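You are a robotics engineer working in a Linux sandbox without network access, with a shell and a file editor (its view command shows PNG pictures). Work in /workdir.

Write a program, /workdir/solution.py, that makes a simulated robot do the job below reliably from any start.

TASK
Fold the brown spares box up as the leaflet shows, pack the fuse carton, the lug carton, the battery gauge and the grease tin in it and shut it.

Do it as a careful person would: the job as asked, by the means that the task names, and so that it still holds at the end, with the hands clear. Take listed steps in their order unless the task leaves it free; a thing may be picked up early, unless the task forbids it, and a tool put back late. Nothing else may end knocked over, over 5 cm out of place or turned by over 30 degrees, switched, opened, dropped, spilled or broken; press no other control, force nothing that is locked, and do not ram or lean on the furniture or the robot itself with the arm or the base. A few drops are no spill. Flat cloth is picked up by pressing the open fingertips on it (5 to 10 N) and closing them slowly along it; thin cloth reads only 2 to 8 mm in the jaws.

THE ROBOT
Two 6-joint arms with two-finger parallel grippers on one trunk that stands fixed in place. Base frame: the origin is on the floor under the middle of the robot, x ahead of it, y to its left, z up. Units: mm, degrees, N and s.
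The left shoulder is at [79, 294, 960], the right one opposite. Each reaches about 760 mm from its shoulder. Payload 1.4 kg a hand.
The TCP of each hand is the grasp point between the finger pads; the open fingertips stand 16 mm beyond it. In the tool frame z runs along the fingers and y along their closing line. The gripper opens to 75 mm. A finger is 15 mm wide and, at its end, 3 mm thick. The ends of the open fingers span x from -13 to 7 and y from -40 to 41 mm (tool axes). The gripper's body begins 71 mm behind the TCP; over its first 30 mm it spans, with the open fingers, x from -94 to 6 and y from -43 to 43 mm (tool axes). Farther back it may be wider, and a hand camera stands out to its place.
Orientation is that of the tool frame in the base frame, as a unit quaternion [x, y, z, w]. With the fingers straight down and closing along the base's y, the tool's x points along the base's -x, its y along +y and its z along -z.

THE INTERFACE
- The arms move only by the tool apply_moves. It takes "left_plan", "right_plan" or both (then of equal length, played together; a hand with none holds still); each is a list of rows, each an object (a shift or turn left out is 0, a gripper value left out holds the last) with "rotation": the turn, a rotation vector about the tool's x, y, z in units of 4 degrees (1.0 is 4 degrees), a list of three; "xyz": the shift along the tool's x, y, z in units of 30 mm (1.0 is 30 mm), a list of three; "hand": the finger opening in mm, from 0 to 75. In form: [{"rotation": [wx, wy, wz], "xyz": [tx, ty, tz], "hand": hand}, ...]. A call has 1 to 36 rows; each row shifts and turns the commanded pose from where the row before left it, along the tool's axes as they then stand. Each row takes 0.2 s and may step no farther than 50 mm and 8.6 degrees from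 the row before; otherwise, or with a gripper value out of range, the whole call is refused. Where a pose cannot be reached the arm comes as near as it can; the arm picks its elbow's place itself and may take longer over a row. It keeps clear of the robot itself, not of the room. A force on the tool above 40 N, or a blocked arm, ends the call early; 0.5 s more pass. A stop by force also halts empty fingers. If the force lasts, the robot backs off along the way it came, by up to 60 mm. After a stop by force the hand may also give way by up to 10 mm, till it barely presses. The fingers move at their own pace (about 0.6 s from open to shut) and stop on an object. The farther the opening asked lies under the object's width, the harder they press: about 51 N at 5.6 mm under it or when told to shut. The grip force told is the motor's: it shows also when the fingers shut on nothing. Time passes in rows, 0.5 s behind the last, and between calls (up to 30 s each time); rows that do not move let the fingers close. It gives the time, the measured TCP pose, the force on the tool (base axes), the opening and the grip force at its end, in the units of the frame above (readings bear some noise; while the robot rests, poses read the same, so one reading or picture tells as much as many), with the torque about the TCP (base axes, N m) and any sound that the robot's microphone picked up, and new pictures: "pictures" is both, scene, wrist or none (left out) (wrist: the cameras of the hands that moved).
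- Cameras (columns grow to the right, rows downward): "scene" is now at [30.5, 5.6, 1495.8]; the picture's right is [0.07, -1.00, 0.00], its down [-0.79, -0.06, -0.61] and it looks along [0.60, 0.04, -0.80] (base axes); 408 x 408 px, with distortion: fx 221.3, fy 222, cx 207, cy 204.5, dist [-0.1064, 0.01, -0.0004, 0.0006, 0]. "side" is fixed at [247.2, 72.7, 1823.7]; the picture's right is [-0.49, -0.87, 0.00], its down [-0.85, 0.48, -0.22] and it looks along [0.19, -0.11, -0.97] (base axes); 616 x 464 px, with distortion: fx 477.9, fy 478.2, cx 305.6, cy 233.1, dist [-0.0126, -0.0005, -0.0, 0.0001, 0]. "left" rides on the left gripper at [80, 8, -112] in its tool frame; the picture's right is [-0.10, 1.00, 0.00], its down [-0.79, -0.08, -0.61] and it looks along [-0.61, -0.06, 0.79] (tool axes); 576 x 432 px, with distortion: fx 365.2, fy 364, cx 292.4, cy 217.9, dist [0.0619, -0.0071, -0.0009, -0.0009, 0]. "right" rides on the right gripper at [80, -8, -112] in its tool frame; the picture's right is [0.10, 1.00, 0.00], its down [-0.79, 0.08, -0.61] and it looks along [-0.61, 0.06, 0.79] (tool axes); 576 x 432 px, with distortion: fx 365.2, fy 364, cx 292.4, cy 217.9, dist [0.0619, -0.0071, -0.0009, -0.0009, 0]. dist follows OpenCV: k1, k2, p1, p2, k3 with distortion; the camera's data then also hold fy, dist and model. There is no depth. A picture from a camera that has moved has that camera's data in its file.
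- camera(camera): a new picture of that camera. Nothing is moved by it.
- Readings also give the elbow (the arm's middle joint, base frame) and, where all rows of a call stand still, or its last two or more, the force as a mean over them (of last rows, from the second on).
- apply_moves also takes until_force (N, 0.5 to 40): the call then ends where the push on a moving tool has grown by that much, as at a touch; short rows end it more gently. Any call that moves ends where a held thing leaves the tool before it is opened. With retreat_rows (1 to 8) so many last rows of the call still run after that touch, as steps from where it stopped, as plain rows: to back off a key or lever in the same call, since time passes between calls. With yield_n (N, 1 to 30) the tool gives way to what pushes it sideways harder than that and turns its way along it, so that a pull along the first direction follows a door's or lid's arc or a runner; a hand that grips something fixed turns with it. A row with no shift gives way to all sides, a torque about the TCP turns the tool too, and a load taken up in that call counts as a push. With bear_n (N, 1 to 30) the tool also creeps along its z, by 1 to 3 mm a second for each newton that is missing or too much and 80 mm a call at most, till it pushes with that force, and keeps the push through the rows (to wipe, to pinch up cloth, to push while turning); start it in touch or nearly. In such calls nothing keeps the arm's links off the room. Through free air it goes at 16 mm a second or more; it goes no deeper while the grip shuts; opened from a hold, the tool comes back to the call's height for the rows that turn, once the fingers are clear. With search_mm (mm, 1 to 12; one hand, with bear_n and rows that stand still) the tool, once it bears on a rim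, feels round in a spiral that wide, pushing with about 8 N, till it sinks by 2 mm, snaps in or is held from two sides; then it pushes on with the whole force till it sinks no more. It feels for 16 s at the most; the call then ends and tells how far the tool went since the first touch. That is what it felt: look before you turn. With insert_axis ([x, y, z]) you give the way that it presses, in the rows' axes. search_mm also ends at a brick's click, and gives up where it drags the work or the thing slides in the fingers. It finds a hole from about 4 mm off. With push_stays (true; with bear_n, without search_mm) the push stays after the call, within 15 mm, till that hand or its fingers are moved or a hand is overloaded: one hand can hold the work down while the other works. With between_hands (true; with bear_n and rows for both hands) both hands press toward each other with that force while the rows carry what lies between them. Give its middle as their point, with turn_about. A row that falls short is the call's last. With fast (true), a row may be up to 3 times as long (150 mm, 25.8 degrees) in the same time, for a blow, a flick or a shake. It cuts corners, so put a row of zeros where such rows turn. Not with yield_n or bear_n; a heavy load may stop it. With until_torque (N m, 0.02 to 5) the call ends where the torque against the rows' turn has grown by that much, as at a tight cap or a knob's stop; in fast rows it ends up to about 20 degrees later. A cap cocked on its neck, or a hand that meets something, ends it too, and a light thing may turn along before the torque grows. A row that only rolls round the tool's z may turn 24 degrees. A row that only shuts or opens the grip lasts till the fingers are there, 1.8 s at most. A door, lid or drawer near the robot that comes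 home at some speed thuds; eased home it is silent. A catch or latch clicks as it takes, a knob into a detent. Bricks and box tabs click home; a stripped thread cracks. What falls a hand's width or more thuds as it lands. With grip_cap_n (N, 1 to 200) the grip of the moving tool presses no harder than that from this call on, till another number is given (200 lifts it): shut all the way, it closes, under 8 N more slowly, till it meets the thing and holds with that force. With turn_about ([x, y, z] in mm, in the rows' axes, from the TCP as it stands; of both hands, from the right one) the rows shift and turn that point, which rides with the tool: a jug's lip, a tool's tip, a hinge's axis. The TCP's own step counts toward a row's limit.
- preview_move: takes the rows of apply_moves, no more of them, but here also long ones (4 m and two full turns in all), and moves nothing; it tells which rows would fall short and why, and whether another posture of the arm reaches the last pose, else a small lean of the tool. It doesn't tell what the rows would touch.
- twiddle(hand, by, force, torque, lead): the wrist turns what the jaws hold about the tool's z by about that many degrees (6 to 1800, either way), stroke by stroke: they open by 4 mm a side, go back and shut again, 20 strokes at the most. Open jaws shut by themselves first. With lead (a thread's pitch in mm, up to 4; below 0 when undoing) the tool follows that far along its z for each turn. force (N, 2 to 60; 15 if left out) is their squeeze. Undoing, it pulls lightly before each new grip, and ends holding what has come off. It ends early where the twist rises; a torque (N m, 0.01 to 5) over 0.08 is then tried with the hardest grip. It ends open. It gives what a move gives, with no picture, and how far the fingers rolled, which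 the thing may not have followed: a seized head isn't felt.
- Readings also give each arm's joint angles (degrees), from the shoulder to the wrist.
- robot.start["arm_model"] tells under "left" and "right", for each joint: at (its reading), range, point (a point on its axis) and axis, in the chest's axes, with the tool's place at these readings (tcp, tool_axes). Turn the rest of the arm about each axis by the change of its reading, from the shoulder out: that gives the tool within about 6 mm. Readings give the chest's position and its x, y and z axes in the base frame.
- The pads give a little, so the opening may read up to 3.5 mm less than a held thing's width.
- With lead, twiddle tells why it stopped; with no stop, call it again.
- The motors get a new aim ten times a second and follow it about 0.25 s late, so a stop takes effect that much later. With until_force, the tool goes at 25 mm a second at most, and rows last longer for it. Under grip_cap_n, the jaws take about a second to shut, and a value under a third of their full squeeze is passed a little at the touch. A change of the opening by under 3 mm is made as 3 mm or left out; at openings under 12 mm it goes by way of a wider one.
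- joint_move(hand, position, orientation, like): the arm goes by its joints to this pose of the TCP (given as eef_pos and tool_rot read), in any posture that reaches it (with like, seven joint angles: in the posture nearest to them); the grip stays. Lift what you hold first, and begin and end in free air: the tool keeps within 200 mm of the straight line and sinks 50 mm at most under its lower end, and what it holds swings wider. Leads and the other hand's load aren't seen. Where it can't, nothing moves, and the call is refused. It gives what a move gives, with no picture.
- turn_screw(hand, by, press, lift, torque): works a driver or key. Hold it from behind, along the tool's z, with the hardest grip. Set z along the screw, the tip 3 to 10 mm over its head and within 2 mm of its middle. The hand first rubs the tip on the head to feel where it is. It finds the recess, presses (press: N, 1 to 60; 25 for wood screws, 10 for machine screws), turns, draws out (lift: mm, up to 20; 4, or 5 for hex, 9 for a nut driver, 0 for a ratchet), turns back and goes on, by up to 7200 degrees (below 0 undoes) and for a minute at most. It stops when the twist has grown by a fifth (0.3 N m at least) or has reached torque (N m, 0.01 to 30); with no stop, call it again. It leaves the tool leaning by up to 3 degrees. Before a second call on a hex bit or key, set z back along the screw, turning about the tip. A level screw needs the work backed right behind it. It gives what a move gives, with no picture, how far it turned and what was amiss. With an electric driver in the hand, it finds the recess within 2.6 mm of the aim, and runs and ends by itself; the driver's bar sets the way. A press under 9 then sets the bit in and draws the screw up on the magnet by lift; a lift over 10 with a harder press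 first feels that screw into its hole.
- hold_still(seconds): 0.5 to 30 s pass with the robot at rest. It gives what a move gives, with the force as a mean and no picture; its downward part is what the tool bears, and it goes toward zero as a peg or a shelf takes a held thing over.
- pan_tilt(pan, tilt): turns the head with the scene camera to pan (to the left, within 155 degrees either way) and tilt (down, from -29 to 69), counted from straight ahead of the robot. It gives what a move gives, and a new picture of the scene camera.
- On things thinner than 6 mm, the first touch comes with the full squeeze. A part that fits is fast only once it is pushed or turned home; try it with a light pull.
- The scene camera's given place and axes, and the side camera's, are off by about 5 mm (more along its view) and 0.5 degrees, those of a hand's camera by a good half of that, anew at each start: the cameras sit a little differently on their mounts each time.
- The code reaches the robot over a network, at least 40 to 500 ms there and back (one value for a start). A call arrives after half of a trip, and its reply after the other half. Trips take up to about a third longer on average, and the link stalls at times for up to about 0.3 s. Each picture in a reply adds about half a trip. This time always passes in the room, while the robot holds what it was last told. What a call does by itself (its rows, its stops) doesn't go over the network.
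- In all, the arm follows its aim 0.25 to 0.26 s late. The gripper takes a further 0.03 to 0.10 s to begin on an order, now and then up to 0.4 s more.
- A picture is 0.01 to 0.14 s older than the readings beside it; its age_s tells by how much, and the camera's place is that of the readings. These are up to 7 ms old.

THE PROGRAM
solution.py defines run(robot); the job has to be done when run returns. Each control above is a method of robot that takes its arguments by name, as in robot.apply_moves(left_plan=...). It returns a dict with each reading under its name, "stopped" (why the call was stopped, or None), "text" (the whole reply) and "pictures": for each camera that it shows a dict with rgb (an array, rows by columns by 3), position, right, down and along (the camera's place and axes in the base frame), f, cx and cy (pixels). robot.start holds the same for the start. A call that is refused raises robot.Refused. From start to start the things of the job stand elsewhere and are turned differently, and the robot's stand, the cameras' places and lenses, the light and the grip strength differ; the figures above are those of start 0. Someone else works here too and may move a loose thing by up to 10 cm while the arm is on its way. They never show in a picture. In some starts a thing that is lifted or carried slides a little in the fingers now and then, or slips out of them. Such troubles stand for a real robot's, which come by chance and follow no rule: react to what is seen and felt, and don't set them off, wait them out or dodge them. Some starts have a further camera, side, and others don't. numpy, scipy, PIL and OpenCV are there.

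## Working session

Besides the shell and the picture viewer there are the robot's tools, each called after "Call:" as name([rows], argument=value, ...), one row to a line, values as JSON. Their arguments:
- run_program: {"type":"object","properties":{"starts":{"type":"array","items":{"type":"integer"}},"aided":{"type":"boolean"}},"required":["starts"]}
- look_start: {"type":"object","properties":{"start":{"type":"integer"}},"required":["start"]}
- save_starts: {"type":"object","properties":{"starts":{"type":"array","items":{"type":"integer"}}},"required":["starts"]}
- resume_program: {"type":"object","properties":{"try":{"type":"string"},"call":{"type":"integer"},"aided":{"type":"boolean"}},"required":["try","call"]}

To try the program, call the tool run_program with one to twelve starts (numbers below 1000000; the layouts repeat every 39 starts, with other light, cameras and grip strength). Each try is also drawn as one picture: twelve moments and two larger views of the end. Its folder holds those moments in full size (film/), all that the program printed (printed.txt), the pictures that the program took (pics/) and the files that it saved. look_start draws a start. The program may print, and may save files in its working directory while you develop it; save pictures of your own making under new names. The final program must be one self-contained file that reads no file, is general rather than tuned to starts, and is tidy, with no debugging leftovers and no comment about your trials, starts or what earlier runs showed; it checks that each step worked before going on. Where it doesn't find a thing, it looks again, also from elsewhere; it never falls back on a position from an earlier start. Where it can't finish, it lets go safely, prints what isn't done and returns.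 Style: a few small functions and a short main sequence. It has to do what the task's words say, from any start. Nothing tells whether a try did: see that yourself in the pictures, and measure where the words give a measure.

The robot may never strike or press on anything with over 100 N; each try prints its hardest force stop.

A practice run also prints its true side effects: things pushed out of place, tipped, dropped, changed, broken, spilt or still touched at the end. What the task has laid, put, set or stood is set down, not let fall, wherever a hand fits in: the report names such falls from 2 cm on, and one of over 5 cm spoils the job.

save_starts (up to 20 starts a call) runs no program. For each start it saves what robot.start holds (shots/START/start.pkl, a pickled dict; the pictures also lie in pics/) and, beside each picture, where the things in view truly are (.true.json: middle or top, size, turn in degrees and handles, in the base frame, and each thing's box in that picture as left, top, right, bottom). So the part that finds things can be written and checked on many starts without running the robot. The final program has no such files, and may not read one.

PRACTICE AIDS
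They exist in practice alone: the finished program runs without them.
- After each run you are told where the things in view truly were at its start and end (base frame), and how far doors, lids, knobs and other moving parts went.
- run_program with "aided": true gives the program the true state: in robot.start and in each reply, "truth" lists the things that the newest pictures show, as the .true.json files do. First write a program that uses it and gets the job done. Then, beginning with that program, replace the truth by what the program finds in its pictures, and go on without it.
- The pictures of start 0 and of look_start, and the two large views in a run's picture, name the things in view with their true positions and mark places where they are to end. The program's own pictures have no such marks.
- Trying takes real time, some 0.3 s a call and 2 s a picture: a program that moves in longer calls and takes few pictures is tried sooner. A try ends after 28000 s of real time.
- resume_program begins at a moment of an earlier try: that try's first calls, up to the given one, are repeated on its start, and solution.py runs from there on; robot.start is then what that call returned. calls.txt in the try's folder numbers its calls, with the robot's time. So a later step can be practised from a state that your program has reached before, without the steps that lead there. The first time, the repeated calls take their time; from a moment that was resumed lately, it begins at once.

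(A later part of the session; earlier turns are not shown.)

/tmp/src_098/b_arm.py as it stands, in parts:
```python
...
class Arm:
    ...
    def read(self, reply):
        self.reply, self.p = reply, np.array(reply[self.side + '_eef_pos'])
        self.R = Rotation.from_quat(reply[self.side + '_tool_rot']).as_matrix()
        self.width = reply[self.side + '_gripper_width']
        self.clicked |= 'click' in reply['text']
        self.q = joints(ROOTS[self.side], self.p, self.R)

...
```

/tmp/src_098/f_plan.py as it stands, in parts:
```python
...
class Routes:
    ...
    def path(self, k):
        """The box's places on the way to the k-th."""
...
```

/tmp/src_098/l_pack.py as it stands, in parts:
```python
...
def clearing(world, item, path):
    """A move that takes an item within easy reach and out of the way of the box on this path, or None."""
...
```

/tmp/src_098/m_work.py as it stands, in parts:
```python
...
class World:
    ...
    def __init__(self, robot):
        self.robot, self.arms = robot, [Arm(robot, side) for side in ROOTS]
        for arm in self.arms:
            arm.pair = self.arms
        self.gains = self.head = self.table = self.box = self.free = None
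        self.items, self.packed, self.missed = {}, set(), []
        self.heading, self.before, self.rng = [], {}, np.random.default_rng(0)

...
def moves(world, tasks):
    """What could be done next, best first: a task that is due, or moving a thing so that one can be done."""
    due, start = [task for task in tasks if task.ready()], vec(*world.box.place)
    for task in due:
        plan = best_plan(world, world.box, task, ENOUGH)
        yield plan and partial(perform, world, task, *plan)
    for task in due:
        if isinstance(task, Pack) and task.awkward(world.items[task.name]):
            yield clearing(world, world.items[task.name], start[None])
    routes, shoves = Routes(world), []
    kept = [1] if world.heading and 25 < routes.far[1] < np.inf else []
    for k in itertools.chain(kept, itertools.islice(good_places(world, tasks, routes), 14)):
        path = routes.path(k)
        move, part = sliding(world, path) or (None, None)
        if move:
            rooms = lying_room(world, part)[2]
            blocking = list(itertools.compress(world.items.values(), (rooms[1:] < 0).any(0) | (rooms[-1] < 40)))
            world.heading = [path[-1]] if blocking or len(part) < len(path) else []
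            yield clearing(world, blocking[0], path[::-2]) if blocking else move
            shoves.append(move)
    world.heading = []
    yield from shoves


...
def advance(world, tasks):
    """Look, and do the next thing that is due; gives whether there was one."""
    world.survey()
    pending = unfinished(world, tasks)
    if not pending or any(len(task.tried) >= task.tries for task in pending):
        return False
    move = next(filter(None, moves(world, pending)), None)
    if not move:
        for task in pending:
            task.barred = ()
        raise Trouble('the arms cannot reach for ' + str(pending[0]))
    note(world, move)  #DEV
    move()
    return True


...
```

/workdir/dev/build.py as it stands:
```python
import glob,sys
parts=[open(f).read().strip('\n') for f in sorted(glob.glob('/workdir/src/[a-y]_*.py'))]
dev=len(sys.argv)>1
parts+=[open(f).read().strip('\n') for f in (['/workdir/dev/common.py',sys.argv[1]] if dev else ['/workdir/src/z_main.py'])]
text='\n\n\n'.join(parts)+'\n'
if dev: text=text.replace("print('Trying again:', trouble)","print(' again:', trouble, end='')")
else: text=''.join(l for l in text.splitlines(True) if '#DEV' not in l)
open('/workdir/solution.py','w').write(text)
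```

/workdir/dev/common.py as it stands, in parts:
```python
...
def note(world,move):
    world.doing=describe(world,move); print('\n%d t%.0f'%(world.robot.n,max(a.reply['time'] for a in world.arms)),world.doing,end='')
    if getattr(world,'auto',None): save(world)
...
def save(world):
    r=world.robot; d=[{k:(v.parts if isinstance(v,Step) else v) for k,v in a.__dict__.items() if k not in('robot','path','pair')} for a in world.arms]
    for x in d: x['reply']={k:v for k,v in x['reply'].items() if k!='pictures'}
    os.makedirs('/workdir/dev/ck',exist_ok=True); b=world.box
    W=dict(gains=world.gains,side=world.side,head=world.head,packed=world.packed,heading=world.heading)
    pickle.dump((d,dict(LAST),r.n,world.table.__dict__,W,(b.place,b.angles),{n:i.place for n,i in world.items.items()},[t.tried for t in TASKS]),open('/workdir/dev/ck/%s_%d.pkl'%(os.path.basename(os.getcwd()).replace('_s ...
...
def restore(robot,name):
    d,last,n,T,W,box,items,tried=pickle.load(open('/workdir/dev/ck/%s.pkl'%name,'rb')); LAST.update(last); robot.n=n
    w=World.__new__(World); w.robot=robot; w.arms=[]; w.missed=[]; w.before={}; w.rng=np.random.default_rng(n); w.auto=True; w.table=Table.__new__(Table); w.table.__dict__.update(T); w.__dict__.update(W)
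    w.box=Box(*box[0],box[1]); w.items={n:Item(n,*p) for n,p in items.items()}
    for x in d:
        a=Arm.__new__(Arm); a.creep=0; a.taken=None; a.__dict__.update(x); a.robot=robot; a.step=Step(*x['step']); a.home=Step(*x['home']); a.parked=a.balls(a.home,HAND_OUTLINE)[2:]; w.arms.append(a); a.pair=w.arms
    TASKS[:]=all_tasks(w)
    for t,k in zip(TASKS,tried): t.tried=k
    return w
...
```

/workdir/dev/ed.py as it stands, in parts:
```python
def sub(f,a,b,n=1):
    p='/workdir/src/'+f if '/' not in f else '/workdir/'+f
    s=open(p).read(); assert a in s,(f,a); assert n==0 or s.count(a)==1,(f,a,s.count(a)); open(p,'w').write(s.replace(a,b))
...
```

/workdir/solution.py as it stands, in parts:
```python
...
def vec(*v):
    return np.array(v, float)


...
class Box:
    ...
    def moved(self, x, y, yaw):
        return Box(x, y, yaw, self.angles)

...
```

```bash
cd /workdir; python3 - <<'E'
import sys; sys.path.insert(0,'/workdir/dev')
from ed import *
sub('m_work.py',"""            yield clearing(world, blocking[0], path[::-2]) if blocking else move
""","""            yield clearing(world, blocking[0], np.vstack([path[::-2], part])) if blocking and world.asides < 6 else move
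""")
sub('m_work.py',"""        self.heading, self.before, self.rng = [], {}, np.random.default_rng(0)""","""        self.heading, self.before, self.asides, self.rng = [], {}, 0, np.random.default_rng(0)""")
sub('m_work.py',"""    note(world, move)  #DEV
""","""    note(world, move)  #DEV
    world.asides = world.asides + 1 if move.func is set_aside else 0
""")
s=open('dev/common.py').read().replace("w.missed=[];","w.missed=[]; w.asides=0;"); open('dev/common.py','w').write(s)
E
python3 dev/build.py; sed -n '30,80p' dev/o1.py; cat dev/S.py
```

```text
    return (Q.mean(0)+turned(d*EZ)@(b.t-P.mean(0)))*(1,1,0)+(b.yaw+d)*EZ
def dry(s):
    globals()['SHAKE']=np.random.default_rng(s); w=make(s%39); log=[]; t0=time.time(); rng=np.random.default_rng(s); nd=0; tasks=all_tasks(w)
    try:
        for it in range(N):
            P=unfinished(w,tasks)
            if not P: break
            free(w); m=next(filter(None,moves(w,P)),None)
            if not m: raise Trouble(str(P[0]))
            f,a=m.func,m.args
            if f is perform:
                t=a[1]; way=t.ways[a[3]][1]; log.append({Raise:'U',Pack:'K'}.get(type(t),type(t).__name__[0]) if not(isinstance(t,Ear) and way[2]*t.s*t.f<0) else 'e'); w.box=w.box.bent(effect(t,way))
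            elif f is set_aside: w.items[a[3].name]=a[3]; log.append('(%s %d,%d)'%(a[3].name[:3],a[3].x,a[3].y))
            elif f is tow and a[1][1].tip()[2]>TABLE+10:
                it=min(w.items.values(),key=lambda i:norm(i.place[:2]-a[1][1].tip()[:2])); w.items[it.name]=Item(it.name,*(it.place+a[1][2])); log.append('(TOW %s %d,%d)'%(it.name[:3],it.x,it.y))
            else:
                nd+=1; p=a[-1][-1] if f is slide else towend(w.box,a[1:]); log.append(('T'*(len(a)-1) if f is tow else '.')+('[%d,%d,%d]'%tuple(p) if V else ''))
                w.box=w.box.moved(*(p+rng.normal(size=3)*(4,4,1.5)))
        else: log.append('LOOP')
    except Trouble as e: log.append(' FAIL '+str(e)[:30])
    globals()['W']=w
    print(s,'e%d'%w.table.edge,'%.0fs'%(time.time()-t0),'nd%d'%nd,''.join(log),flush=True)
N=int(os.environ.get("N",50)); V=len(sys.argv)<5
if __name__=='__main__':
    for s in map(int,sys.argv[1:]): dry(s)
import glob as _g,sys,pickle
for _f in sorted(_g.glob('/workdir/src/[a-y]_*.py')): exec(compile(open(_f).read(),_f,'exec'))
np.set_printoptions(suppress=True,linewidth=200,precision=1)
```

```bash
cd /workdir/dev; sed -i 's/^            f,a=m.func,m.args$/            f,a=m.func,m.args; w.asides=(w.asides+1)*(f is set_aside)/' o1.py; export OMP_NUM_THREADS=1; (N=60 timeout 500 python3 o1.py $(seq 103 39 340) > /tmp/d1.txt 2>&1 &) ; N=60 timeout 500 python3 o1.py $(seq 376 39 610) > /tmp/d2.txt 2>&1; sleep 20; cat /tmp/d1.txt /tmp/d2.txt | cut -c1-220
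```

```text
103 e326 68s nd6 (bat 480,-448)TPW.PWE.eeETRPPW.P.WLUKK.KKS
142 e326 81s nd7 (bat 416,-448)TT(fus 416,448)TTPW.PW.eeE.ETRPW.PW.PLUKKKKS
181 e326 70s nd6 (bat 480,-448)TPW...PWeE.eETRPPW.PWLUKKKKS
220 e326 80s nd6 (bat 480,-448)TPW.PWE.eEeTRPPW.PW.LU(lug 416,256).KK(lug 416,416)KKS
259 e326 64s nd5 (bat 480,-448)TPW.PWE.eeETRPPW.PW.LUKKKKS
298 e326 116s nd9 (bat 480,-448)TPW..PWE.ee.ET.RPPW.PW.LU(lug 480,288).KKKKS
376 e326 89s nd8 (bat 480,-448)TPW(gre 576,-416)..PWE.ee.E.TRPPW.P.WLUKKKKS
415 e326 112s nd8 (fus 416,448)(bat 416,-448)TTPW.PW.eeE.ET.RPPW.PWLUKK..KKS
454 e326 89s nd6 (bat 480,-448)TPW.PWEE.eeTRPPW.PW.LUKK(lug 416,448).KKS
493 e326 71s nd5 (bat 480,-448)TPW.PWE.eeETRPPW.PW.LUKKKKS
532 e326 87s nd6 (bat 448,-448)TPW.PWE.ee.ETRPPW.P.WLUKKKKS
```

```bash
cd /workdir; python3 dev/build.py; python3 dev/lint.py; cp solution.py /tmp/sol_099.py; rm -rf /tmp/src_099; cp -r src /tmp/src_099; head -14 solution.py; grep -n '#\|"""' solution.py | grep -i "trial\|earlier\|runs\b\|practice\|tuned\|starts\|showed\|todo\|debug"; grep -n "print(" solution.py
cd dev; python3 - <<'E'
s=open('o1.py').read()
s=s.replace("w.box=w.box.moved(*(p+rng.normal(size=3)*(4,4,1.5)))","q=vec(*w.box.place); p=q+(p-q)*(rng.uniform(.65,1) if f is tow else 1); w.box=w.box.moved(*(p+rng.normal(size=3)*(4,4,1.5)))")
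open('o1.py','w').write(s)
E
(OMP_NUM_THREADS=1 N=70 nice -n 19 timeout 2400 python3 o1.py $(seq 1000 1038) > /tmp/d3.txt 2>&1 &)
```

```text
undefined []
unused ['run']
attrs set()
long []
import itertools
import re
from contextlib import suppress
from copy import copy
from functools import partial

import cv2
import numpy as np
from scipy.optimize import least_squares
from scipy.sparse.csgraph import dijkstra
from scipy.spatial.transform import Rotation

# ---------------------------------------------------------------- geometry

810:    """The box in these views (the head's first), or None; before holds the earlier angles of the creases in doubt."""
2292:            print('Trying again:', trouble)
2336:        print('Stopped:', trouble)
2340:        print('The arms could not be parked:', trouble)
2342:    print('Not done: ' + ', '.join(left) if left else 'The box is folded, packed and shut.')
```

Call:
run_program(starts=[103,110,111,112,113,114,115,116,117,118,119,120])

```text
start 103: the program ran to its end; ended at 1833 s after 754 calls; force stops 0; side effects: none; picture: runs/099_start103/film.png
truly, at the start (base frame, mm): brown spares box middle [554.0, 115.0, 741.0], turned 160.0 degrees; fuse carton middle [435.0, 382.0, 749.0], turned 105.0 degrees; brown spares box inside top [554.0, 114.0, 743.0], turned 160.0 degrees; lug carton middle [561.0, 446.0, 750.0], turned -48.0 degrees; battery gauge middle [424.0, -261.0, 750.0], turned 106.0 degrees; grease tin middle [545.0, -389.0, 749.0], turned 54.0 degrees; brown spares box right lid wing middle [382.0, -33.0, 741.0], turned to 0.0 degrees (shut 90.0, open 0.0); brown spares box lid flap middle [455.0, -154.0, 741.0], turned to 0.0 degrees (shut 90.0, open 0.0); brown spares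 box lid middle [486.0, -69.0, 741.0], turned to 0.0 degrees (shut 90.0, open 0.0); brown spares box right side middle [441.0, 157.0, 741.0], turned to 0.0 degrees (shut 90.0, open 0.0); brown spares box right back ear middle [407.0, 63.0, 741.0], turned to 0.0 degrees (shut 90.0, open 0.0); brown spares box right front ear middle [477.0, 253.0, 741.0], turned to -0.0 degrees (shut 90.0, open 0.0); brown spares box back wall middle [519.0, 21.0, 741.0], turned to -0.0 degrees (shut 90.0, open 0.0); brown spares box left lid wing middle [589.0, -110.0, 741.0], turned to 0.0 degrees (shut 90.0, open 0.0); brown spares box front wall middle [589.0, 210.0, 741.0], turned to -0.0 degrees (shut 90.0, open 0.0); brown spares box wall top middle [599.0, 235.0, 741.0], turned to -0.0 degrees (shut 90.0, open 0.0)
truly, at the end (base frame, mm): brown spares box middle [443.0, -34.0, 741.0], turned 163.0 degrees; fuse carton middle [472.0, -73.0, 752.0], turned -108.0 degrees; brown spares box inside top [442.0, -36.0, 743.0], turned 163.0 degrees; lug carton middle [396.0, -60.0, 753.0], turned -108.0 degrees; grease tin middle [412.0, -5.0, 752.0], turned 67.0 degrees; brown spares box back wall middle [419.0, -108.0, 766.0], turned to 87.5 degrees (shut 90.0, open 0.0); brown spares box left back ear middle [487.0, -125.0, 766.0], turned to 89.4 degrees (shut 90.0, open 0.0); brown spares box right back ear middle [355.0, -83.0, 765.0], turned to 89.4 degrees (shut 90.0, open 0.0); brown spares box right front ear middle [400.0, 56.0, 765.0], turned to 89.6 degrees (shut 90.0, open 0.0); brown spares box wall top middle [464.0, 36.0, 790.0], turned to 79.6 degrees (shut 90.0, open 0.0); brown spares box lid middle [441.0, -41.0, 786.0], turned to 95.0 degrees (shut 90.0, open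 0.0)
truly, parts that move: brown spares box right lid wing turns from 90 (shut) to 0 (open) degrees: 0 at the start, 0 to 157.4 on the way, 91.9 at the end; brown spares box lid flap turns from 90 (shut) to 0 (open) degrees: 0 at the start, 0 to 118.2 on the way, 84.7 at the end; brown spares box lid turns from 90 (shut) to 0 (open) degrees: 0 at the start, -0.5 to 95 on the way, 95 at the end; brown spares box right side turns from 90 (shut) to 0 (open) degrees: 0 at the start, 0 to 155.1 on the way, 90.4 at the end; brown spares box right back ear turns from 90 (shut) to 0 (open) degrees: 0 at the start, -54 to 153.7 on the way, 89.4 at the end; brown spares box right front ear turns from 90 (shut) to 0 (open) degrees: -0 at the start, -53.6 to 150.7 on the way, 89.6 at the end; brown spares box back wall turns from 90 (shut) to 0 (open) degrees: -0 at the start, -2.6 to 90.5 on the way, 87.5 at the end; brown spares box left lid wing turns from 90 (shut) to 0 (open) degrees: 0 at the start, 0 to 157.1 on the way, 91.7 at the end
The box is folded, packed and shut.

start 110: the program ran to its end; ended at 2355 s after 872 calls; force stops 0; side effects: none; picture: runs/099_start110/film.png
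truly, at the start (base frame, mm): brown spares box middle [479.0, 92.0, 741.0], turned 154.0 degrees; fuse carton middle [569.0, 419.0, 749.0], turned -62.0 degrees; brown spares box inside top [478.0, 90.0, 743.0], turned 154.0 degrees; lug carton middle [382.0, 342.0, 750.0], turned -175.0 degrees; battery gauge middle [536.0, -354.0, 750.0], turned 115.0 degrees; grease tin middle [436.0, -304.0, 749.0], turned 116.0 degrees; brown spares box right lid wing middle [292.0, -39.0, 741.0], turned to 0.0 degrees (shut 90.0, open 0.0); brown spares box lid flap middle [352.0, -166.0, 741.0], turned to 0.0 degrees (shut 90.0, open 0.0); brown spares box lid middle [392.0, -84.0, 741.0], turned to -0.0 degrees (shut 90.0, open 0.0); brown spares box right back ear middle [326.0, 55.0, 741.0], turned to 0.0 degrees (shut 90.0, open 0.0); brown spares box back wall middle [434.0, 1.0, 741.0], turned to -0.0 degrees (shut 90.0, open 0.0); brown spares box left lid wing middle [490.0, -136.0, 741.0], turned to 0.0 degrees (shut 90.0, open 0.0); brown spares box right side middle [370.0, 145.0, 741.0], turned to 0.0 degrees (shut 90.0, open 0.0); brown spares box left back ear middle [543.0, -51.0, 741.0], turned to 0.0 degrees (shut 90.0, open 0.0); brown spares box right front ear middle [415.0, 237.0, 741.0], turned to -0.0 degrees (shut 90.0, open 0.0); brown spares box left side middle [587.0, 39.0, 741.0], turned to 0.0 degrees (shut 90.0, open 0.0)
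truly, at the end (base frame, mm): brown spares box middle [395.0, -5.0, 741.0], turned 0.0 degrees; fuse carton middle [358.0, 30.0, 752.0], turned 92.0 degrees; brown spares box inside top [395.0, -4.0, 743.0], turned 0.0 degrees; lug carton middle [428.0, 34.0, 753.0], turned 90.0 degrees; battery gauge middle [358.0, -43.0, 753.0], turned 1.0 degrees; grease tin middle [427.0, -29.0, 752.0], turned -135.0 degrees; brown spares box wall top middle [395.0, -79.0, 790.0], turned to 79.4 degrees (shut 90.0, open 0.0); brown spares box left front ear middle [328.0, -79.0, 765.0], turned to 89.6 degrees (shut 90.0, open 0.0); brown spares box front wall middle [395.0, -82.0, 766.0], turned to 89.5 degrees (shut 90.0, open 0.0); brown spares box back wall middle [394.0, 72.0, 766.0], turned to 87.5 degrees (shut 90.0, open 0.0); brown spares box left back ear middle [325.0, 68.0, 765.0], turned to 89.4 degrees (shut 90.0, open 0.0); brown spares box inner wall middle [395.0, -75.0, 767.0], turned to 99.6 degrees (shut 90.0, open 0.0); brown spares box lid flap middle [395.0, -71.0, 763.0], turned to 84.7 degrees (shut 90.0, open 0.0); brown spares box right back ear middle [464.0, 68.0, 766.0], turned to 89.4 degrees (shut 90.0, open 0.0); brown spares box right front ear middle [462.0, -78.0, 766.0], turned to 89.6 degrees (shut 90.0, open 0.0)
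truly, parts that move: brown spares box right lid wing turns from 90 (shut) to 0 (open) degrees: 0 at the start, 0 to 156.4 on the way, 91.2 at the end; brown spares box lid flap turns from 90 (shut) to 0 (open) degrees: 0 at the start, 0 to 100 on the way, 84.7 at the end; brown spares box lid turns from 90 (shut) to 0 (open) degrees: -0 at the start, -0.4 to 95 on the way, 95 at the end; brown spares box right back ear turns from 90 (shut) to 0 (open) degrees: 0 at the start, -46.5 to 154.3 on the way, 89.4 at the end; brown spares box back wall turns from 90 (shut) to 0 (open) degrees: -0 at the start, -3.4 to 90.5 on the way, 87.5 at the end; brown spares box left lid wing turns from 90 (shut) to 0 (open) degrees: 0 at the start, 0 to 156.7 on the way, 92 at the end; brown spares box right side turns from 90 (shut) to 0 (open) degrees: 0 at the start, 0 to 153.2 on the way, 89.8 at the end; brown spares box left back ear turns from 90 (shut) to 0 (open) degrees: 0 at the start, -56.9 to 153.1 on the way, 89.4 at the end
Trying again: the grease tin is not in the fingers
The box is folded, packed and shut.

start 111: the program ran to its end; ended at 2269 s after 872 calls; force stops 0; side effects: none; picture: runs/099_start111/film.png
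truly, at the start (base frame, mm): brown spares box middle [465.0, -25.0, 741.0], turned -174.0 degrees; fuse carton middle [378.0, 274.0, 749.0], turned -88.0 degrees; brown spares box inside top [465.0, -26.0, 743.0], turned -174.0 degrees; lug carton middle [563.0, 288.0, 750.0], turned 34.0 degrees; battery gauge middle [499.0, -423.0, 750.0], turned -146.0 degrees; grease tin middle [359.0, -382.0, 749.0], turned -58.0 degrees; brown spares box right lid wing middle [375.0, -234.0, 741.0], turned to 0.0 degrees (shut 90.0, open 0.0); brown spares box right back ear middle [355.0, -136.0, 741.0], turned to 0.0 degrees (shut 90.0, open 0.0); brown spares box lid middle [484.0, -220.0, 741.0], turned to 0.0 degrees (shut 90.0, open 0.0); brown spares box back wall middle [475.0, -125.0, 741.0], turned to -0.0 degrees (shut 90.0, open 0.0); brown spares box right side middle [345.0, -36.0, 741.0], turned to 0.0 degrees (shut 90.0, open 0.0); brown spares box lid flap middle [493.0, -311.0, 741.0], turned to 0.0 degrees (shut 90.0, open 0.0); brown spares box left lid wing middle [594.0, -212.0, 741.0], turned to 0.0 degrees (shut 90.0, open 0.0); brown spares box left back ear middle [595.0, -113.0, 741.0], turned to 0.0 degrees (shut 90.0, open 0.0); brown spares box right front ear middle [335.0, 65.0, 741.0], turned to -0.0 degrees (shut 90.0, open 0.0); brown spares box front wall middle [455.0, 76.0, 741.0], turned to -0.0 degrees (shut 90.0, open 0.0)
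truly, at the end (base frame, mm): brown spares box middle [432.0, -23.0, 741.0], turned 178.0 degrees; fuse carton middle [469.0, -61.0, 752.0], turned -91.0 degrees; brown spares box inside top [432.0, -25.0, 743.0], turned 178.0 degrees; lug carton middle [393.0, -59.0, 753.0], turned 87.0 degrees; battery gauge middle [468.0, 8.0, 753.0], turned -2.0 degrees; grease tin middle [394.0, 4.0, 752.0], turned 30.0 degrees; brown spares box right back ear middle [360.0, -93.0, 766.0], turned to 89.4 degrees (shut 90.0, open 0.0); brown spares box back wall middle [429.0, -100.0, 766.0], turned to 87.5 degrees (shut 90.0, open 0.0); brown spares box left back ear middle [499.0, -99.0, 766.0], turned to 89.6 degrees (shut 90.0, open 0.0); brown spares box wall top middle [435.0, 51.0, 790.0], turned to 80.8 degrees (shut 90.0, open 0.0); brown spares box right front ear middle [368.0, 53.0, 766.0], turned to 89.6 degrees (shut 90.0, open 0.0); brown spares box front wall middle [435.0, 54.0, 766.0], turned to 89.5 degrees (shut 90.0, open 0.0); brown spares box lid middle [432.0, -30.0, 786.0], turned to 95.1 degrees (shut 90.0, open 0.0); brown spares box inner wall middle [435.0, 47.0, 767.0], turned to 98.7 degrees (shut 90.0, open 0.0)
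truly, parts that move: brown spares box right lid wing turns from 90 (shut) to 0 (open) degrees: 0 at the start, 0 to 157.3 on the way, 91.6 at the end; brown spares box right back ear turns from 90 (shut) to 0 (open) degrees: 0 at the start, -52.6 to 152.4 on the way, 89.4 at the end; brown spares box lid turns from 90 (shut) to 0 (open) degrees: 0 at the start, -0.9 to 95.1 on the way, 95.1 at the end; brown spares box back wall turns from 90 (shut) to 0 (open) degrees: -0 at the start, -1.7 to 90.5 on the way, 87.5 at the end; brown spares box right side turns from 90 (shut) to 0 (open) degrees: 0 at the start, 0 to 154.6 on the way, 89.9 at the end; brown spares box lid flap turns from 90 (shut) to 0 (open) degrees: 0 at the start, 0 to 100.2 on the way, 84.1 at the end; brown spares box left lid wing turns from 90 (shut) to 0 (open) degrees: 0 at the start, 0 to 155.5 on the way, 89.2 at the end; brown spares box left back ear turns from 90 (shut) to 0 (open) degrees: 0 at the start, -55.8 to 154.4 on the way, 89.6 at the end
Trying again: the fingers missed the right side
The box is folded, packed and shut.

start 112: the program ran to its end; ended at 2389 s after 870 calls; force stops 2, the hardest at 40 N; side effects: none; picture: runs/099_start112/film.png
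truly, at the start (base frame, mm): brown spares box middle [438.0, 29.0, 741.0], turned 176.0 degrees; fuse carton middle [313.0, 402.0, 749.0], turned -31.0 degrees; brown spares box inside top [438.0, 27.0, 743.0], turned 176.0 degrees; lug carton middle [545.0, 356.0, 750.0], turned -77.0 degrees; battery gauge middle [351.0, -420.0, 750.0], turned -124.0 degrees; grease tin middle [555.0, -393.0, 749.0], turned -16.0 degrees; brown spares box lid flap middle [419.0, -258.0, 741.0], turned to 0.0 degrees (shut 90.0, open 0.0); brown spares box right lid wing middle [315.0, -163.0, 741.0], turned to 0.0 degrees (shut 90.0, open 0.0); brown spares box lid middle [425.0, -167.0, 741.0], turned to 0.0 degrees (shut 90.0, open 0.0); brown spares box inner wall middle [448.0, 184.0, 741.0], turned to 0.0 degrees (shut 90.0, open 0.0); brown spares box right front ear middle [324.0, 139.0, 741.0], turned to -0.0 degrees (shut 90.0, open 0.0); brown spares box wall top middle [446.0, 157.0, 741.0], turned to -0.0 degrees (shut 90.0, open 0.0)
truly, at the end (base frame, mm): brown spares box middle [388.0, 27.0, 741.0], turned 174.0 degrees; fuse carton middle [426.0, -12.0, 752.0], turned -96.0 degrees; brown spares box inside top [388.0, 25.0, 743.0], turned 174.0 degrees; lug carton middle [346.0, -4.0, 753.0], turned -96.0 degrees; battery gauge middle [425.0, 54.0, 753.0], turned -7.0 degrees; grease tin middle [354.0, 55.0, 752.0], turned -22.0 degrees; brown spares box wall top middle [397.0, 100.0, 790.0], turned to 81.5 degrees (shut 90.0, open 0.0); brown spares box right front ear middle [330.0, 107.0, 765.0], turned to 89.6 degrees (shut 90.0, open 0.0); brown spares box front wall middle [397.0, 103.0, 766.0], turned to 89.5 degrees (shut 90.0, open 0.0); brown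 spares box inner wall middle [396.0, 96.0, 767.0], turned to 98.5 degrees (shut 90.0, open 0.0); brown spares box lid flap middle [396.0, 92.0, 763.0], turned to 83.4 degrees (shut 90.0, open 0.0); brown spares box left front ear middle [463.0, 92.0, 766.0], turned to 89.6 degrees (shut 90.0, open 0.0); brown spares box back wall middle [380.0, -50.0, 766.0], turned to 87.5 degrees (shut 90.0, open 0.0); brown spares box right back ear middle [312.0, -39.0, 765.0], turned to 89.5 degrees (shut 90.0, open 0.0); brown spares box left back ear middle [449.0, -54.0, 765.0], turned to 89.5 degrees (shut 90.0, open 0.0); brown spares box right side middle [293.0, 37.0, 766.0], turned to 90.6 degrees (shut 90.0, open 0.0)
truly, parts that move: brown spares box lid flap turns from 90 (shut) to 0 (open) degrees: 0 at the start, 0 to 103.7 on the way, 83.4 at the end; brown spares box right lid wing turns from 90 (shut) to 0 (open) degrees: 0 at the start, 0 to 156.7 on the way, 91 at the end; brown spares box lid turns from 90 (shut) to 0 (open) degrees: 0 at the start, -0.4 to 95.1 on the way, 95.1 at the end; brown spares box inner wall turns from 90 (shut) to 0 (open) degrees: 0 at the start, -0.5 to 118.8 on the way, 98.5 at the end; brown spares box right front ear turns from 90 (shut) to 0 (open) degrees: -0 at the start, -50.8 to 153.8 on the way, 89.6 at the end; brown spares box wall top turns from 90 (shut) to 0 (open) degrees: -0 at the start, -0.1 to 98 on the way, 81.5 at the end; brown spares box front wall turns from 90 (shut) to 0 (open) degrees: -0 at the start, -0.4 to 90.6 on the way, 89.5 at the end; brown spares box left lid wing turns from 90 (shut) to 0 (open) degrees: 0 at the start, 0 to 156.4 on the way, 89.4 at the end
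Trying again: a move was cut short: stopped in row 4 (left hand): the force on the tool passed its limit at 40 N (the readings are from after the stop); the commanded pose is now the measured one
Trying again: a move was cut short: stopped in row 4 (right hand): the force on the tool passed its limit at 40 N (the readings are from after the stop); the commanded pose is now the measured one
The box is folded, packed and shut.

start 113: the program ran to its end; ended at 3984 s after 1624 calls; force stops 2, the hardest at 40 N; side effects: none; picture: runs/099_start113/film.png
truly, at the start (base frame, mm): brown spares box middle [506.0, 91.0, 741.0], turned -174.0 degrees; fuse carton middle [510.0, 393.0, 749.0], turned 126.0 degrees; brown spares box inside top [507.0, 89.0, 743.0], turned -174.0 degrees; lug carton middle [418.0, 312.0, 750.0], turned -87.0 degrees; battery gauge middle [521.0, -421.0, 750.0], turned 92.0 degrees; grease tin middle [720.0, -405.0, 749.0], turned -179.0 degrees; brown spares box right front ear middle [377.0, 181.0, 741.0], turned to -0.0 degrees (shut 90.0, open 0.0); brown spares box right side middle [386.0, 79.0, 741.0], turned to 0.0 degrees (shut 90.0, open 0.0); brown spares box right back ear middle [396.0, -21.0, 741.0], turned to 0.0 degrees (shut 90.0, open 0.0); brown spares box front wall middle [497.0, 191.0, 741.0], turned to -0.0 degrees (shut 90.0, open 0.0); brown spares box wall top middle [494.0, 218.0, 741.0], turned to -0.0 degrees (shut 90.0, open 0.0); brown spares box inner wall middle [491.0, 245.0, 741.0], turned to 0.0 degrees (shut 90.0, open 0.0); brown spares box back wall middle [516.0, -10.0, 741.0], turned to -0.0 degrees (shut 90.0, open 0.0); brown spares box right lid wing middle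 [416.0, -118.0, 741.0], turned to 0.0 degrees (shut 90.0, open 0.0); brown spares box lid middle [526.0, -105.0, 741.0], turned to 0.0 degrees (shut 90.0, open 0.0); brown spares box left front ear middle [616.0, 204.0, 741.0], turned to -0.0 degrees (shut 90.0, open 0.0)
truly, at the end (base frame, mm): brown spares box middle [486.0, -21.0, 741.0], turned -9.0 degrees; fuse carton middle [452.0, 20.0, 752.0], turned 80.0 degrees; brown spares box inside top [486.0, -19.0, 743.0], turned -9.0 degrees; lug carton middle [538.0, 414.0, 750.0], turned 90.0 degrees; battery gauge middle [442.0, -43.0, 753.0], turned -10.0 degrees; grease tin middle [446.0, 318.0, 749.0], turned -118.0 degrees; brown spares box lid flap middle [520.0, 189.0, 894.0], turned to 45.8 degrees (shut 90.0, open 0.0); brown spares box left lid wing middle [420.0, 145.0, 838.0], turned to 91.3 degrees (shut 90.0, open 0.0); brown spares box lid middle [513.0, 141.0, 823.0], turned to 7.9 degrees (shut 90.0, open 0.0); brown spares box wall top middle [474.0, -93.0, 790.0], turned to 81.5 degrees (shut 90.0, open 0.0); brown spares box left front ear middle [407.0, -82.0, 766.0], turned to 89.6 degrees (shut 90.0, open 0.0); brown spares box front wall middle [473.0, -96.0, 766.0], turned to 89.5 degrees (shut 90.0, open 0.0); brown spares box inner wall middle [474.0, -89.0, 767.0], turned to 97.6 degrees (shut 90.0, open 0.0); brown spares box right lid wing middle [601.0, 115.0, 838.0], turned to 90.6 degrees (shut 90.0, open 0.0); brown spares box left back ear middle [429.0, 63.0, 766.0], turned to 90.0 degrees (shut 90.0, open 0.0); brown spares box right front ear middle [540.0, -104.0, 766.0], turned to 89.6 degrees (shut 90.0, open 0.0)
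truly, parts that move: brown spares box right front ear turns from 90 (shut) to 0 (open) degrees: -0 at the start, -43.8 to 154.4 on the way, 89.6 at the end; brown spares box right side turns from 90 (shut) to 0 (open) degrees: 0 at the start, 0 to 152.4 on the way, 89.5 at the end; brown spares box right back ear turns from 90 (shut) to 0 (open) degrees: 0 at the start, -44.3 to 154.6 on the way, 90 at the end; brown spares box front wall turns from 90 (shut) to 0 (open) degrees: -0 at the start, -0.4 to 90.6 on the way, 89.5 at the end; brown spares box wall top turns from 90 (shut) to 0 (open) degrees: -0 at the start, -0 to 98.3 on the way, 81.5 at the end; brown spares box inner wall turns from 90 (shut) to 0 (open) degrees: 0 at the start, -0.4 to 119.5 on the way, 97.6 at the end; brown spares box back wall turns from 90 (shut) to 0 (open) degrees: -0 at the start, -2.1 to 90.5 on the way, 38.4 at the end; brown spares box right lid wing turns from 90 (shut) to 0 (open) degrees: 0 at the start, 0 to 157.3 on the way, 90.6 at the end
Trying again: a move was cut short: stopped in row 5 (left hand): the force on the tool passed its limit at 40 N (the readings are from after the stop); the commanded pose is now the measured one
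Trying again: a move was cut short: stopped in row 1 (left hand): the force on the tool passed its limit at 40 N (the readings are from after the stop); the commanded pose is now the measured one
Trying again: the battery gauge is not in the fingers
Not done: packing the lug carton, packing the battery gauge, packing the grease tin, shutting the lid

start 114: the program ran to its end; ended at 1879 s after 760 calls; force stops 0; side effects: none; picture: runs/099_start114/film.png
truly, at the start (base frame, mm): brown spares box middle [426.0, 44.0, 741.0], turned 141.0 degrees; fuse carton middle [361.0, 333.0, 749.0], turned 87.0 degrees; brown spares box inside top [425.0, 43.0, 743.0], turned 141.0 degrees; lug carton middle [597.0, 315.0, 750.0], turned 170.0 degrees; battery gauge middle [303.0, -345.0, 750.0], turned -104.0 degrees; grease tin middle [405.0, -280.0, 749.0], turned 167.0 degrees; brown spares box lid middle [303.0, -109.0, 741.0], turned to -0.0 degrees (shut 90.0, open 0.0); brown spares box right side middle [332.0, 119.0, 741.0], turned to 0.0 degrees (shut 90.0, open 0.0); brown spares box right back ear middle [269.0, 41.0, 741.0], turned to 0.0 degrees (shut 90.0, open 0.0); brown spares box back wall middle [363.0, -35.0, 741.0], turned to -0.0 degrees (shut 90.0, open 0.0); brown spares box lid flap middle [246.0, -180.0, 741.0], turned to 0.0 degrees (shut 90.0, open 0.0); brown spares box left lid wing middle [387.0, -181.0, 741.0], turned to 0.0 degrees (shut 90.0, open 0.0); brown spares box right front ear middle [396.0, 199.0, 741.0], turned to -0.0 degrees (shut 90.0, open 0.0); brown spares box right lid wing middle [215.0, -43.0, 741.0], turned to 0.0 degrees (shut 90.0, open 0.0); brown spares box left back ear middle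 [457.0, -110.0, 741.0], turned to 0.0 degrees (shut 90.0, open 0.0); brown spares box front wall middle [489.0, 123.0, 741.0], turned to -0.0 degrees (shut 90.0, open 0.0)
truly, at the end (base frame, mm): brown spares box middle [363.0, -40.0, 741.0], turned 5.0 degrees; fuse carton middle [323.0, -7.0, 752.0], turned 96.0 degrees; brown spares box inside top [362.0, -38.0, 743.0], turned 5.0 degrees; lug carton middle [395.0, -1.0, 753.0], turned 96.0 degrees; battery gauge middle [335.0, -70.0, 753.0], turned 5.0 degrees; grease tin middle [404.0, -63.0, 752.0], turned -98.0 degrees; brown spares box wall top middle [369.0, -113.0, 790.0], turned to 82.0 degrees (shut 90.0, open 0.0); brown spares box left front ear middle [302.0, -119.0, 766.0], turned to 89.6 degrees (shut 90.0, open 0.0); brown spares box front wall middle [370.0, -116.0, 766.0], turned to 89.5 degrees (shut 90.0, open 0.0); brown spares box inner wall middle [369.0, -109.0, 767.0], turned to 98.1 degrees (shut 90.0, open 0.0); brown spares box lid flap middle [368.0, -105.0, 763.0], turned to 83.5 degrees (shut 90.0, open 0.0); brown spares box right front ear middle [436.0, -107.0, 766.0], turned to 89.6 degrees (shut 90.0, open 0.0); brown spares box back wall middle [356.0, 38.0, 766.0], turned to 87.5 degrees (shut 90.0, open 0.0); brown spares box lid middle [362.0, -33.0, 786.0], turned to 95.1 degrees (shut 90.0, open 0.0); brown spares box right back ear middle [425.0, 40.0, 766.0], turned to 89.4 degrees (shut 90.0, open 0.0); brown spares box left side middle [266.0, -48.0, 766.0], turned to 89.7 degrees (shut 90.0, open 0.0)
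truly, parts that move: brown spares box lid turns from 90 (shut) to 0 (open) degrees: -0 at the start, -0.2 to 95.1 on the way, 95.1 at the end; brown spares box right side turns from 90 (shut) to 0 (open) degrees: 0 at the start, 0 to 153.2 on the way, 89.7 at the end; brown spares box right back ear turns from 90 (shut) to 0 (open) degrees: 0 at the start, -46.3 to 154.7 on the way, 89.4 at the end; brown spares box back wall turns from 90 (shut) to 0 (open) degrees: -0 at the start, -1.3 to 90.6 on the way, 87.5 at the end; brown spares box lid flap turns from 90 (shut) to 0 (open) degrees: 0 at the start, 0 to 103.1 on the way, 83.5 at the end; brown spares box left lid wing turns from 90 (shut) to 0 (open) degrees: 0 at the start, 0 to 155.5 on the way, 89.1 at the end; brown spares box right front ear turns from 90 (shut) to 0 (open) degrees: -0 at the start, -45.9 to 153.9 on the way, 89.6 at the end; brown spares box right lid wing turns from 90 (shut) to 0 (open) degrees: 0 at the start, 0 to 153.5 on the way, 88.7 at the end
The box is folded, packed and shut.

start 115: the program ran to its end; ended at 2091 s after 868 calls; force stops 1, the hardest at 40 N; side effects: spares gauge was dropped, not set down; spares grease was dropped, not set down; grease tin was let fall 5 cm into its place; picture: runs/099_start115/film.png
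truly, at the start (base frame, mm): brown spares box middle [378.0, 85.0, 741.0], turned 149.0 degrees; fuse carton middle [368.0, 317.0, 749.0], turned 36.0 degrees; brown spares box inside top [377.0, 84.0, 743.0], turned 149.0 degrees; lug carton middle [392.0, 461.0, 750.0], turned -105.0 degrees; battery gauge middle [290.0, -327.0, 750.0], turned -136.0 degrees; grease tin middle [484.0, -286.0, 749.0], turned -137.0 degrees; brown spares box right side middle [274.0, 147.0, 741.0], turned to 0.0 degrees (shut 90.0, open 0.0); brown spares box right front ear middle [327.0, 235.0, 741.0], turned to -0.0 degrees (shut 90.0, open 0.0); brown spares box right back ear middle [223.0, 61.0, 741.0], turned to 0.0 degrees (shut 90.0, open 0.0); brown spares box lid middle [277.0, -83.0, 741.0], turned to -0.0 degrees (shut 90.0, open 0.0); brown spares box front wall middle [429.0, 172.0, 741.0], turned to -0.0 degrees (shut 90.0, open 0.0); brown spares box lid flap middle [230.0, -161.0, 741.0], turned to 0.0 degrees (shut 90.0, open 0.0); brown spares box back wall middle [326.0, -1.0, 741.0], turned to -0.0 degrees (shut 90.0, open 0.0); brown spares box right lid wing middle [180.0, -29.0, 741.0], turned to 0.0 degrees (shut 90.0, open 0.0); brown spares box wall top middle [443.0, 195.0, 741.0], turned to -0.0 degrees (shut 90.0, open 0.0); brown spares box left lid wing middle [370.0, -143.0, 741.0], turned to 0.0 degrees (shut 90.0, open 0.0)
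truly, at the end (base frame, mm): brown spares box middle [377.0, -108.0, 741.0], turned -179.0 degrees; fuse carton middle [425.0, -140.0, 752.0], turned -89.0 degrees; brown spares box inside top [377.0, -110.0, 743.0], turned -179.0 degrees; lug carton middle [346.0, -142.0, 753.0], turned 91.0 degrees; battery gauge middle [391.0, -519.0, 769.0], turned -8.0 degrees; grease tin middle [338.0, -85.0, 752.0], turned -43.0 degrees; brown spares box lid flap middle [380.0, -331.0, 885.0], turned to 44.5 degrees (shut 90.0, open 0.0); brown spares box right lid wing middle [288.0, -268.0, 833.0], turned to 91.7 degrees (shut 90.0, open 0.0); brown spares box lid middle [379.0, -277.0, 817.0], turned to 7.0 degrees (shut 90.0, open 0.0); brown spares box left lid wing middle [471.0, -265.0, 833.0], turned to 90.1 degrees (shut 90.0, open 0.0); brown spares box back wall middle [378.0, -204.0, 755.0], turned to 35.3 degrees (shut 90.0, open 0.0); brown spares box right back ear middle [308.0, -182.0, 766.0], turned to 90.0 degrees (shut 90.0, open 0.0); brown spares box left back ear middle [448.0, -181.0, 766.0], turned to 88.5 degrees (shut 90.0, open 0.0); brown spares box right side middle [280.0, -109.0, 766.0], turned to 89.5 degrees (shut 90.0, open 0.0); brown spares box left side middle [474.0, -107.0, 766.0], turned to 88.8 degrees (shut 90.0, open 0.0); brown spares box wall top middle [376.0, -34.0, 790.0], turned to 80.1 degrees (shut 90.0, open 0.0)
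truly, parts that move: brown spares box right side turns from 90 (shut) to 0 (open) degrees: 0 at the start, 0 to 152.1 on the way, 89.5 at the end; brown spares box right front ear turns from 90 (shut) to 0 (open) degrees: -0 at the start, -42.3 to 154.4 on the way, 89.6 at the end; brown spares box right back ear turns from 90 (shut) to 0 (open) degrees: 0 at the start, -42.8 to 154.5 on the way, 90 at the end; brown spares box lid turns from 90 (shut) to 0 (open) degrees: -0 at the start, -0.2 to 24.2 on the way, 7 at the end; brown spares box front wall turns from 90 (shut) to 0 (open) degrees: -0 at the start, -0.2 to 90.6 on the way, 89.5 at the end; brown spares box lid flap turns from 90 (shut) to 0 (open) degrees: 0 at the start, 0 to 85.8 on the way, 44.5 at the end; brown spares box back wall turns from 90 (shut) to 0 (open) degrees: -0 at the start, -2.5 to 39.4 on the way, 35.3 at the end; brown spares box right lid wing turns from 90 (shut) to 0 (open) degrees: 0 at the start, 0 to 158.1 on the way, 91.7 at the end
Trying again: a move was cut short: stopped in row 2 (right hand): the force on the tool passed its limit at 40 N (the readings are from after the stop); the commanded pose is now the measured one
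Trying again: the battery gauge is not in the fingers
Trying again: the battery gauge is not where it was
Trying again: the battery gauge is not where it was
Trying again: the battery gauge is not where it was
Trying again: the battery gauge is not where it was
Trying again: the grease tin is not where it was
Trying again: the grease tin is not where it was
Trying again: the grease tin is not where it was
Trying again: the grease tin is not where it was
Trying again: the grease tin is not where it was
Trying again: the grease tin is not where it was
Stopped: the grease tin is not in the fingers
Not done: packing the battery gauge, packing the grease tin, shutting the lid

start 116: the program ran to its end; ended at 2209 s after 771 calls; force stops 0; side effects: none; picture: runs/099_start116/film.png
truly, at the start (base frame, mm): brown spares box middle [343.0, -5.0, 741.0], turned -168.0 degrees; fuse carton middle [302.0, 289.0, 749.0], turned 123.0 degrees; brown spares box inside top [344.0, -7.0, 743.0], turned -168.0 degrees; lug carton middle [467.0, 270.0, 750.0], turned 3.0 degrees; battery gauge middle [244.0, -471.0, 750.0], turned -125.0 degrees; grease tin middle [543.0, -339.0, 749.0], turned -88.0 degrees; brown spares box front wall middle [322.0, 93.0, 741.0], turned to -0.0 degrees (shut 90.0, open 0.0); brown spares box wall top middle [316.0, 120.0, 741.0], turned to -0.0 degrees (shut 90.0, open 0.0); brown spares box right front ear middle [204.0, 69.0, 741.0], turned to -0.0 degrees (shut 90.0, open 0.0); brown spares box inner wall middle [311.0, 146.0, 741.0], turned to 0.0 degrees (shut 90.0, open 0.0); brown spares box right side middle [226.0, -31.0, 741.0], turned to 0.0 degrees (shut 90.0, open 0.0); brown spares box left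 front ear middle [440.0, 120.0, 741.0], turned to -0.0 degrees (shut 90.0, open 0.0); brown spares box left side middle [461.0, 20.0, 741.0], turned to 0.0 degrees (shut 90.0, open 0.0); brown spares box back wall middle [365.0, -104.0, 741.0], turned to -0.0 degrees (shut 90.0, open 0.0); brown spares box right back ear middle [247.0, -129.0, 741.0], turned to 0.0 degrees (shut 90.0, open 0.0); brown spares box lid flap middle [404.0, -286.0, 741.0], turned to 0.0 degrees (shut 90.0, open 0.0)
truly, at the end (base frame, mm): brown spares box middle [319.0, -118.0, 741.0], turned 175.0 degrees; fuse carton middle [355.0, -158.0, 752.0], turned 84.0 degrees; brown spares box inside top [319.0, -120.0, 743.0], turned 175.0 degrees; lug carton middle [279.0, -153.0, 753.0], turned -96.0 degrees; battery gauge middle [359.0, -91.0, 753.0], turned 175.0 degrees; grease tin middle [285.0, -87.0, 752.0], turned -64.0 degrees; brown spares box back wall middle [312.0, -196.0, 766.0], turned to 87.5 degrees (shut 90.0, open 0.0); brown spares box left back ear middle [382.0, -198.0, 766.0], turned to 90.1 degrees (shut 90.0, open 0.0); brown spares box right back ear middle [243.0, -185.0, 766.0], turned to 89.5 degrees (shut 90.0, open 0.0); brown spares box lid middle [318.0, -125.0, 786.0], turned to 95.0 degrees (shut 90.0, open 0.0); brown spares box left lid wing middle [409.0, -132.0, 768.0], turned to 92.6 degrees (shut 90.0, open 0.0); brown spares box left side middle [415.0, -127.0, 766.0], turned to 89.7 degrees (shut 90.0, open 0.0); brown spares box right lid wing middle [227.0, -115.0, 768.0], turned to 88.4 degrees (shut 90.0, open 0.0); brown spares box right side middle [223.0, -109.0, 766.0], turned to 89.8 degrees (shut 90.0, open 0.0); brown spares box wall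 top middle [326.0, -45.0, 790.0], turned to 84.5 degrees (shut 90.0, open 0.0); brown spares box lid flap middle [325.0, -53.0, 763.0], turned to 84.4 degrees (shut 90.0, open 0.0)
truly, parts that move: brown spares box front wall turns from 90 (shut) to 0 (open) degrees: -0 at the start, -1.4 to 90.6 on the way, 89.4 at the end; brown spares box wall top turns from 90 (shut) to 0 (open) degrees: -0 at the start, -0 to 98 on the way, 84.5 at the end; brown spares box right front ear turns from 90 (shut) to 0 (open) degrees: -0 at the start, -47.2 to 154.9 on the way, 89.6 at the end; brown spares box inner wall turns from 90 (shut) to 0 (open) degrees: 0 at the start, -0.4 to 119.9 on the way, 94.8 at the end; brown spares box right side turns from 90 (shut) to 0 (open) degrees: 0 at the start, 0 to 153.3 on the way, 89.8 at the end; brown spares box left front ear turns from 90 (shut) to 0 (open) degrees: -0 at the start, -52.5 to 153.8 on the way, 89.6 at the end; brown spares box left side turns from 90 (shut) to 0 (open) degrees: 0 at the start, 0 to 154.9 on the way, 89.7 at the end; brown spares box back wall turns from 90 (shut) to 0 (open) degrees: -0 at the start, -2.1 to 90.5 on the way, 87.5 at the end
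The box is folded, packed and shut.

start 117: the program ran to its end; ended at 2023 s after 824 calls; force stops 0; side effects: none; picture: runs/099_start117/film.png
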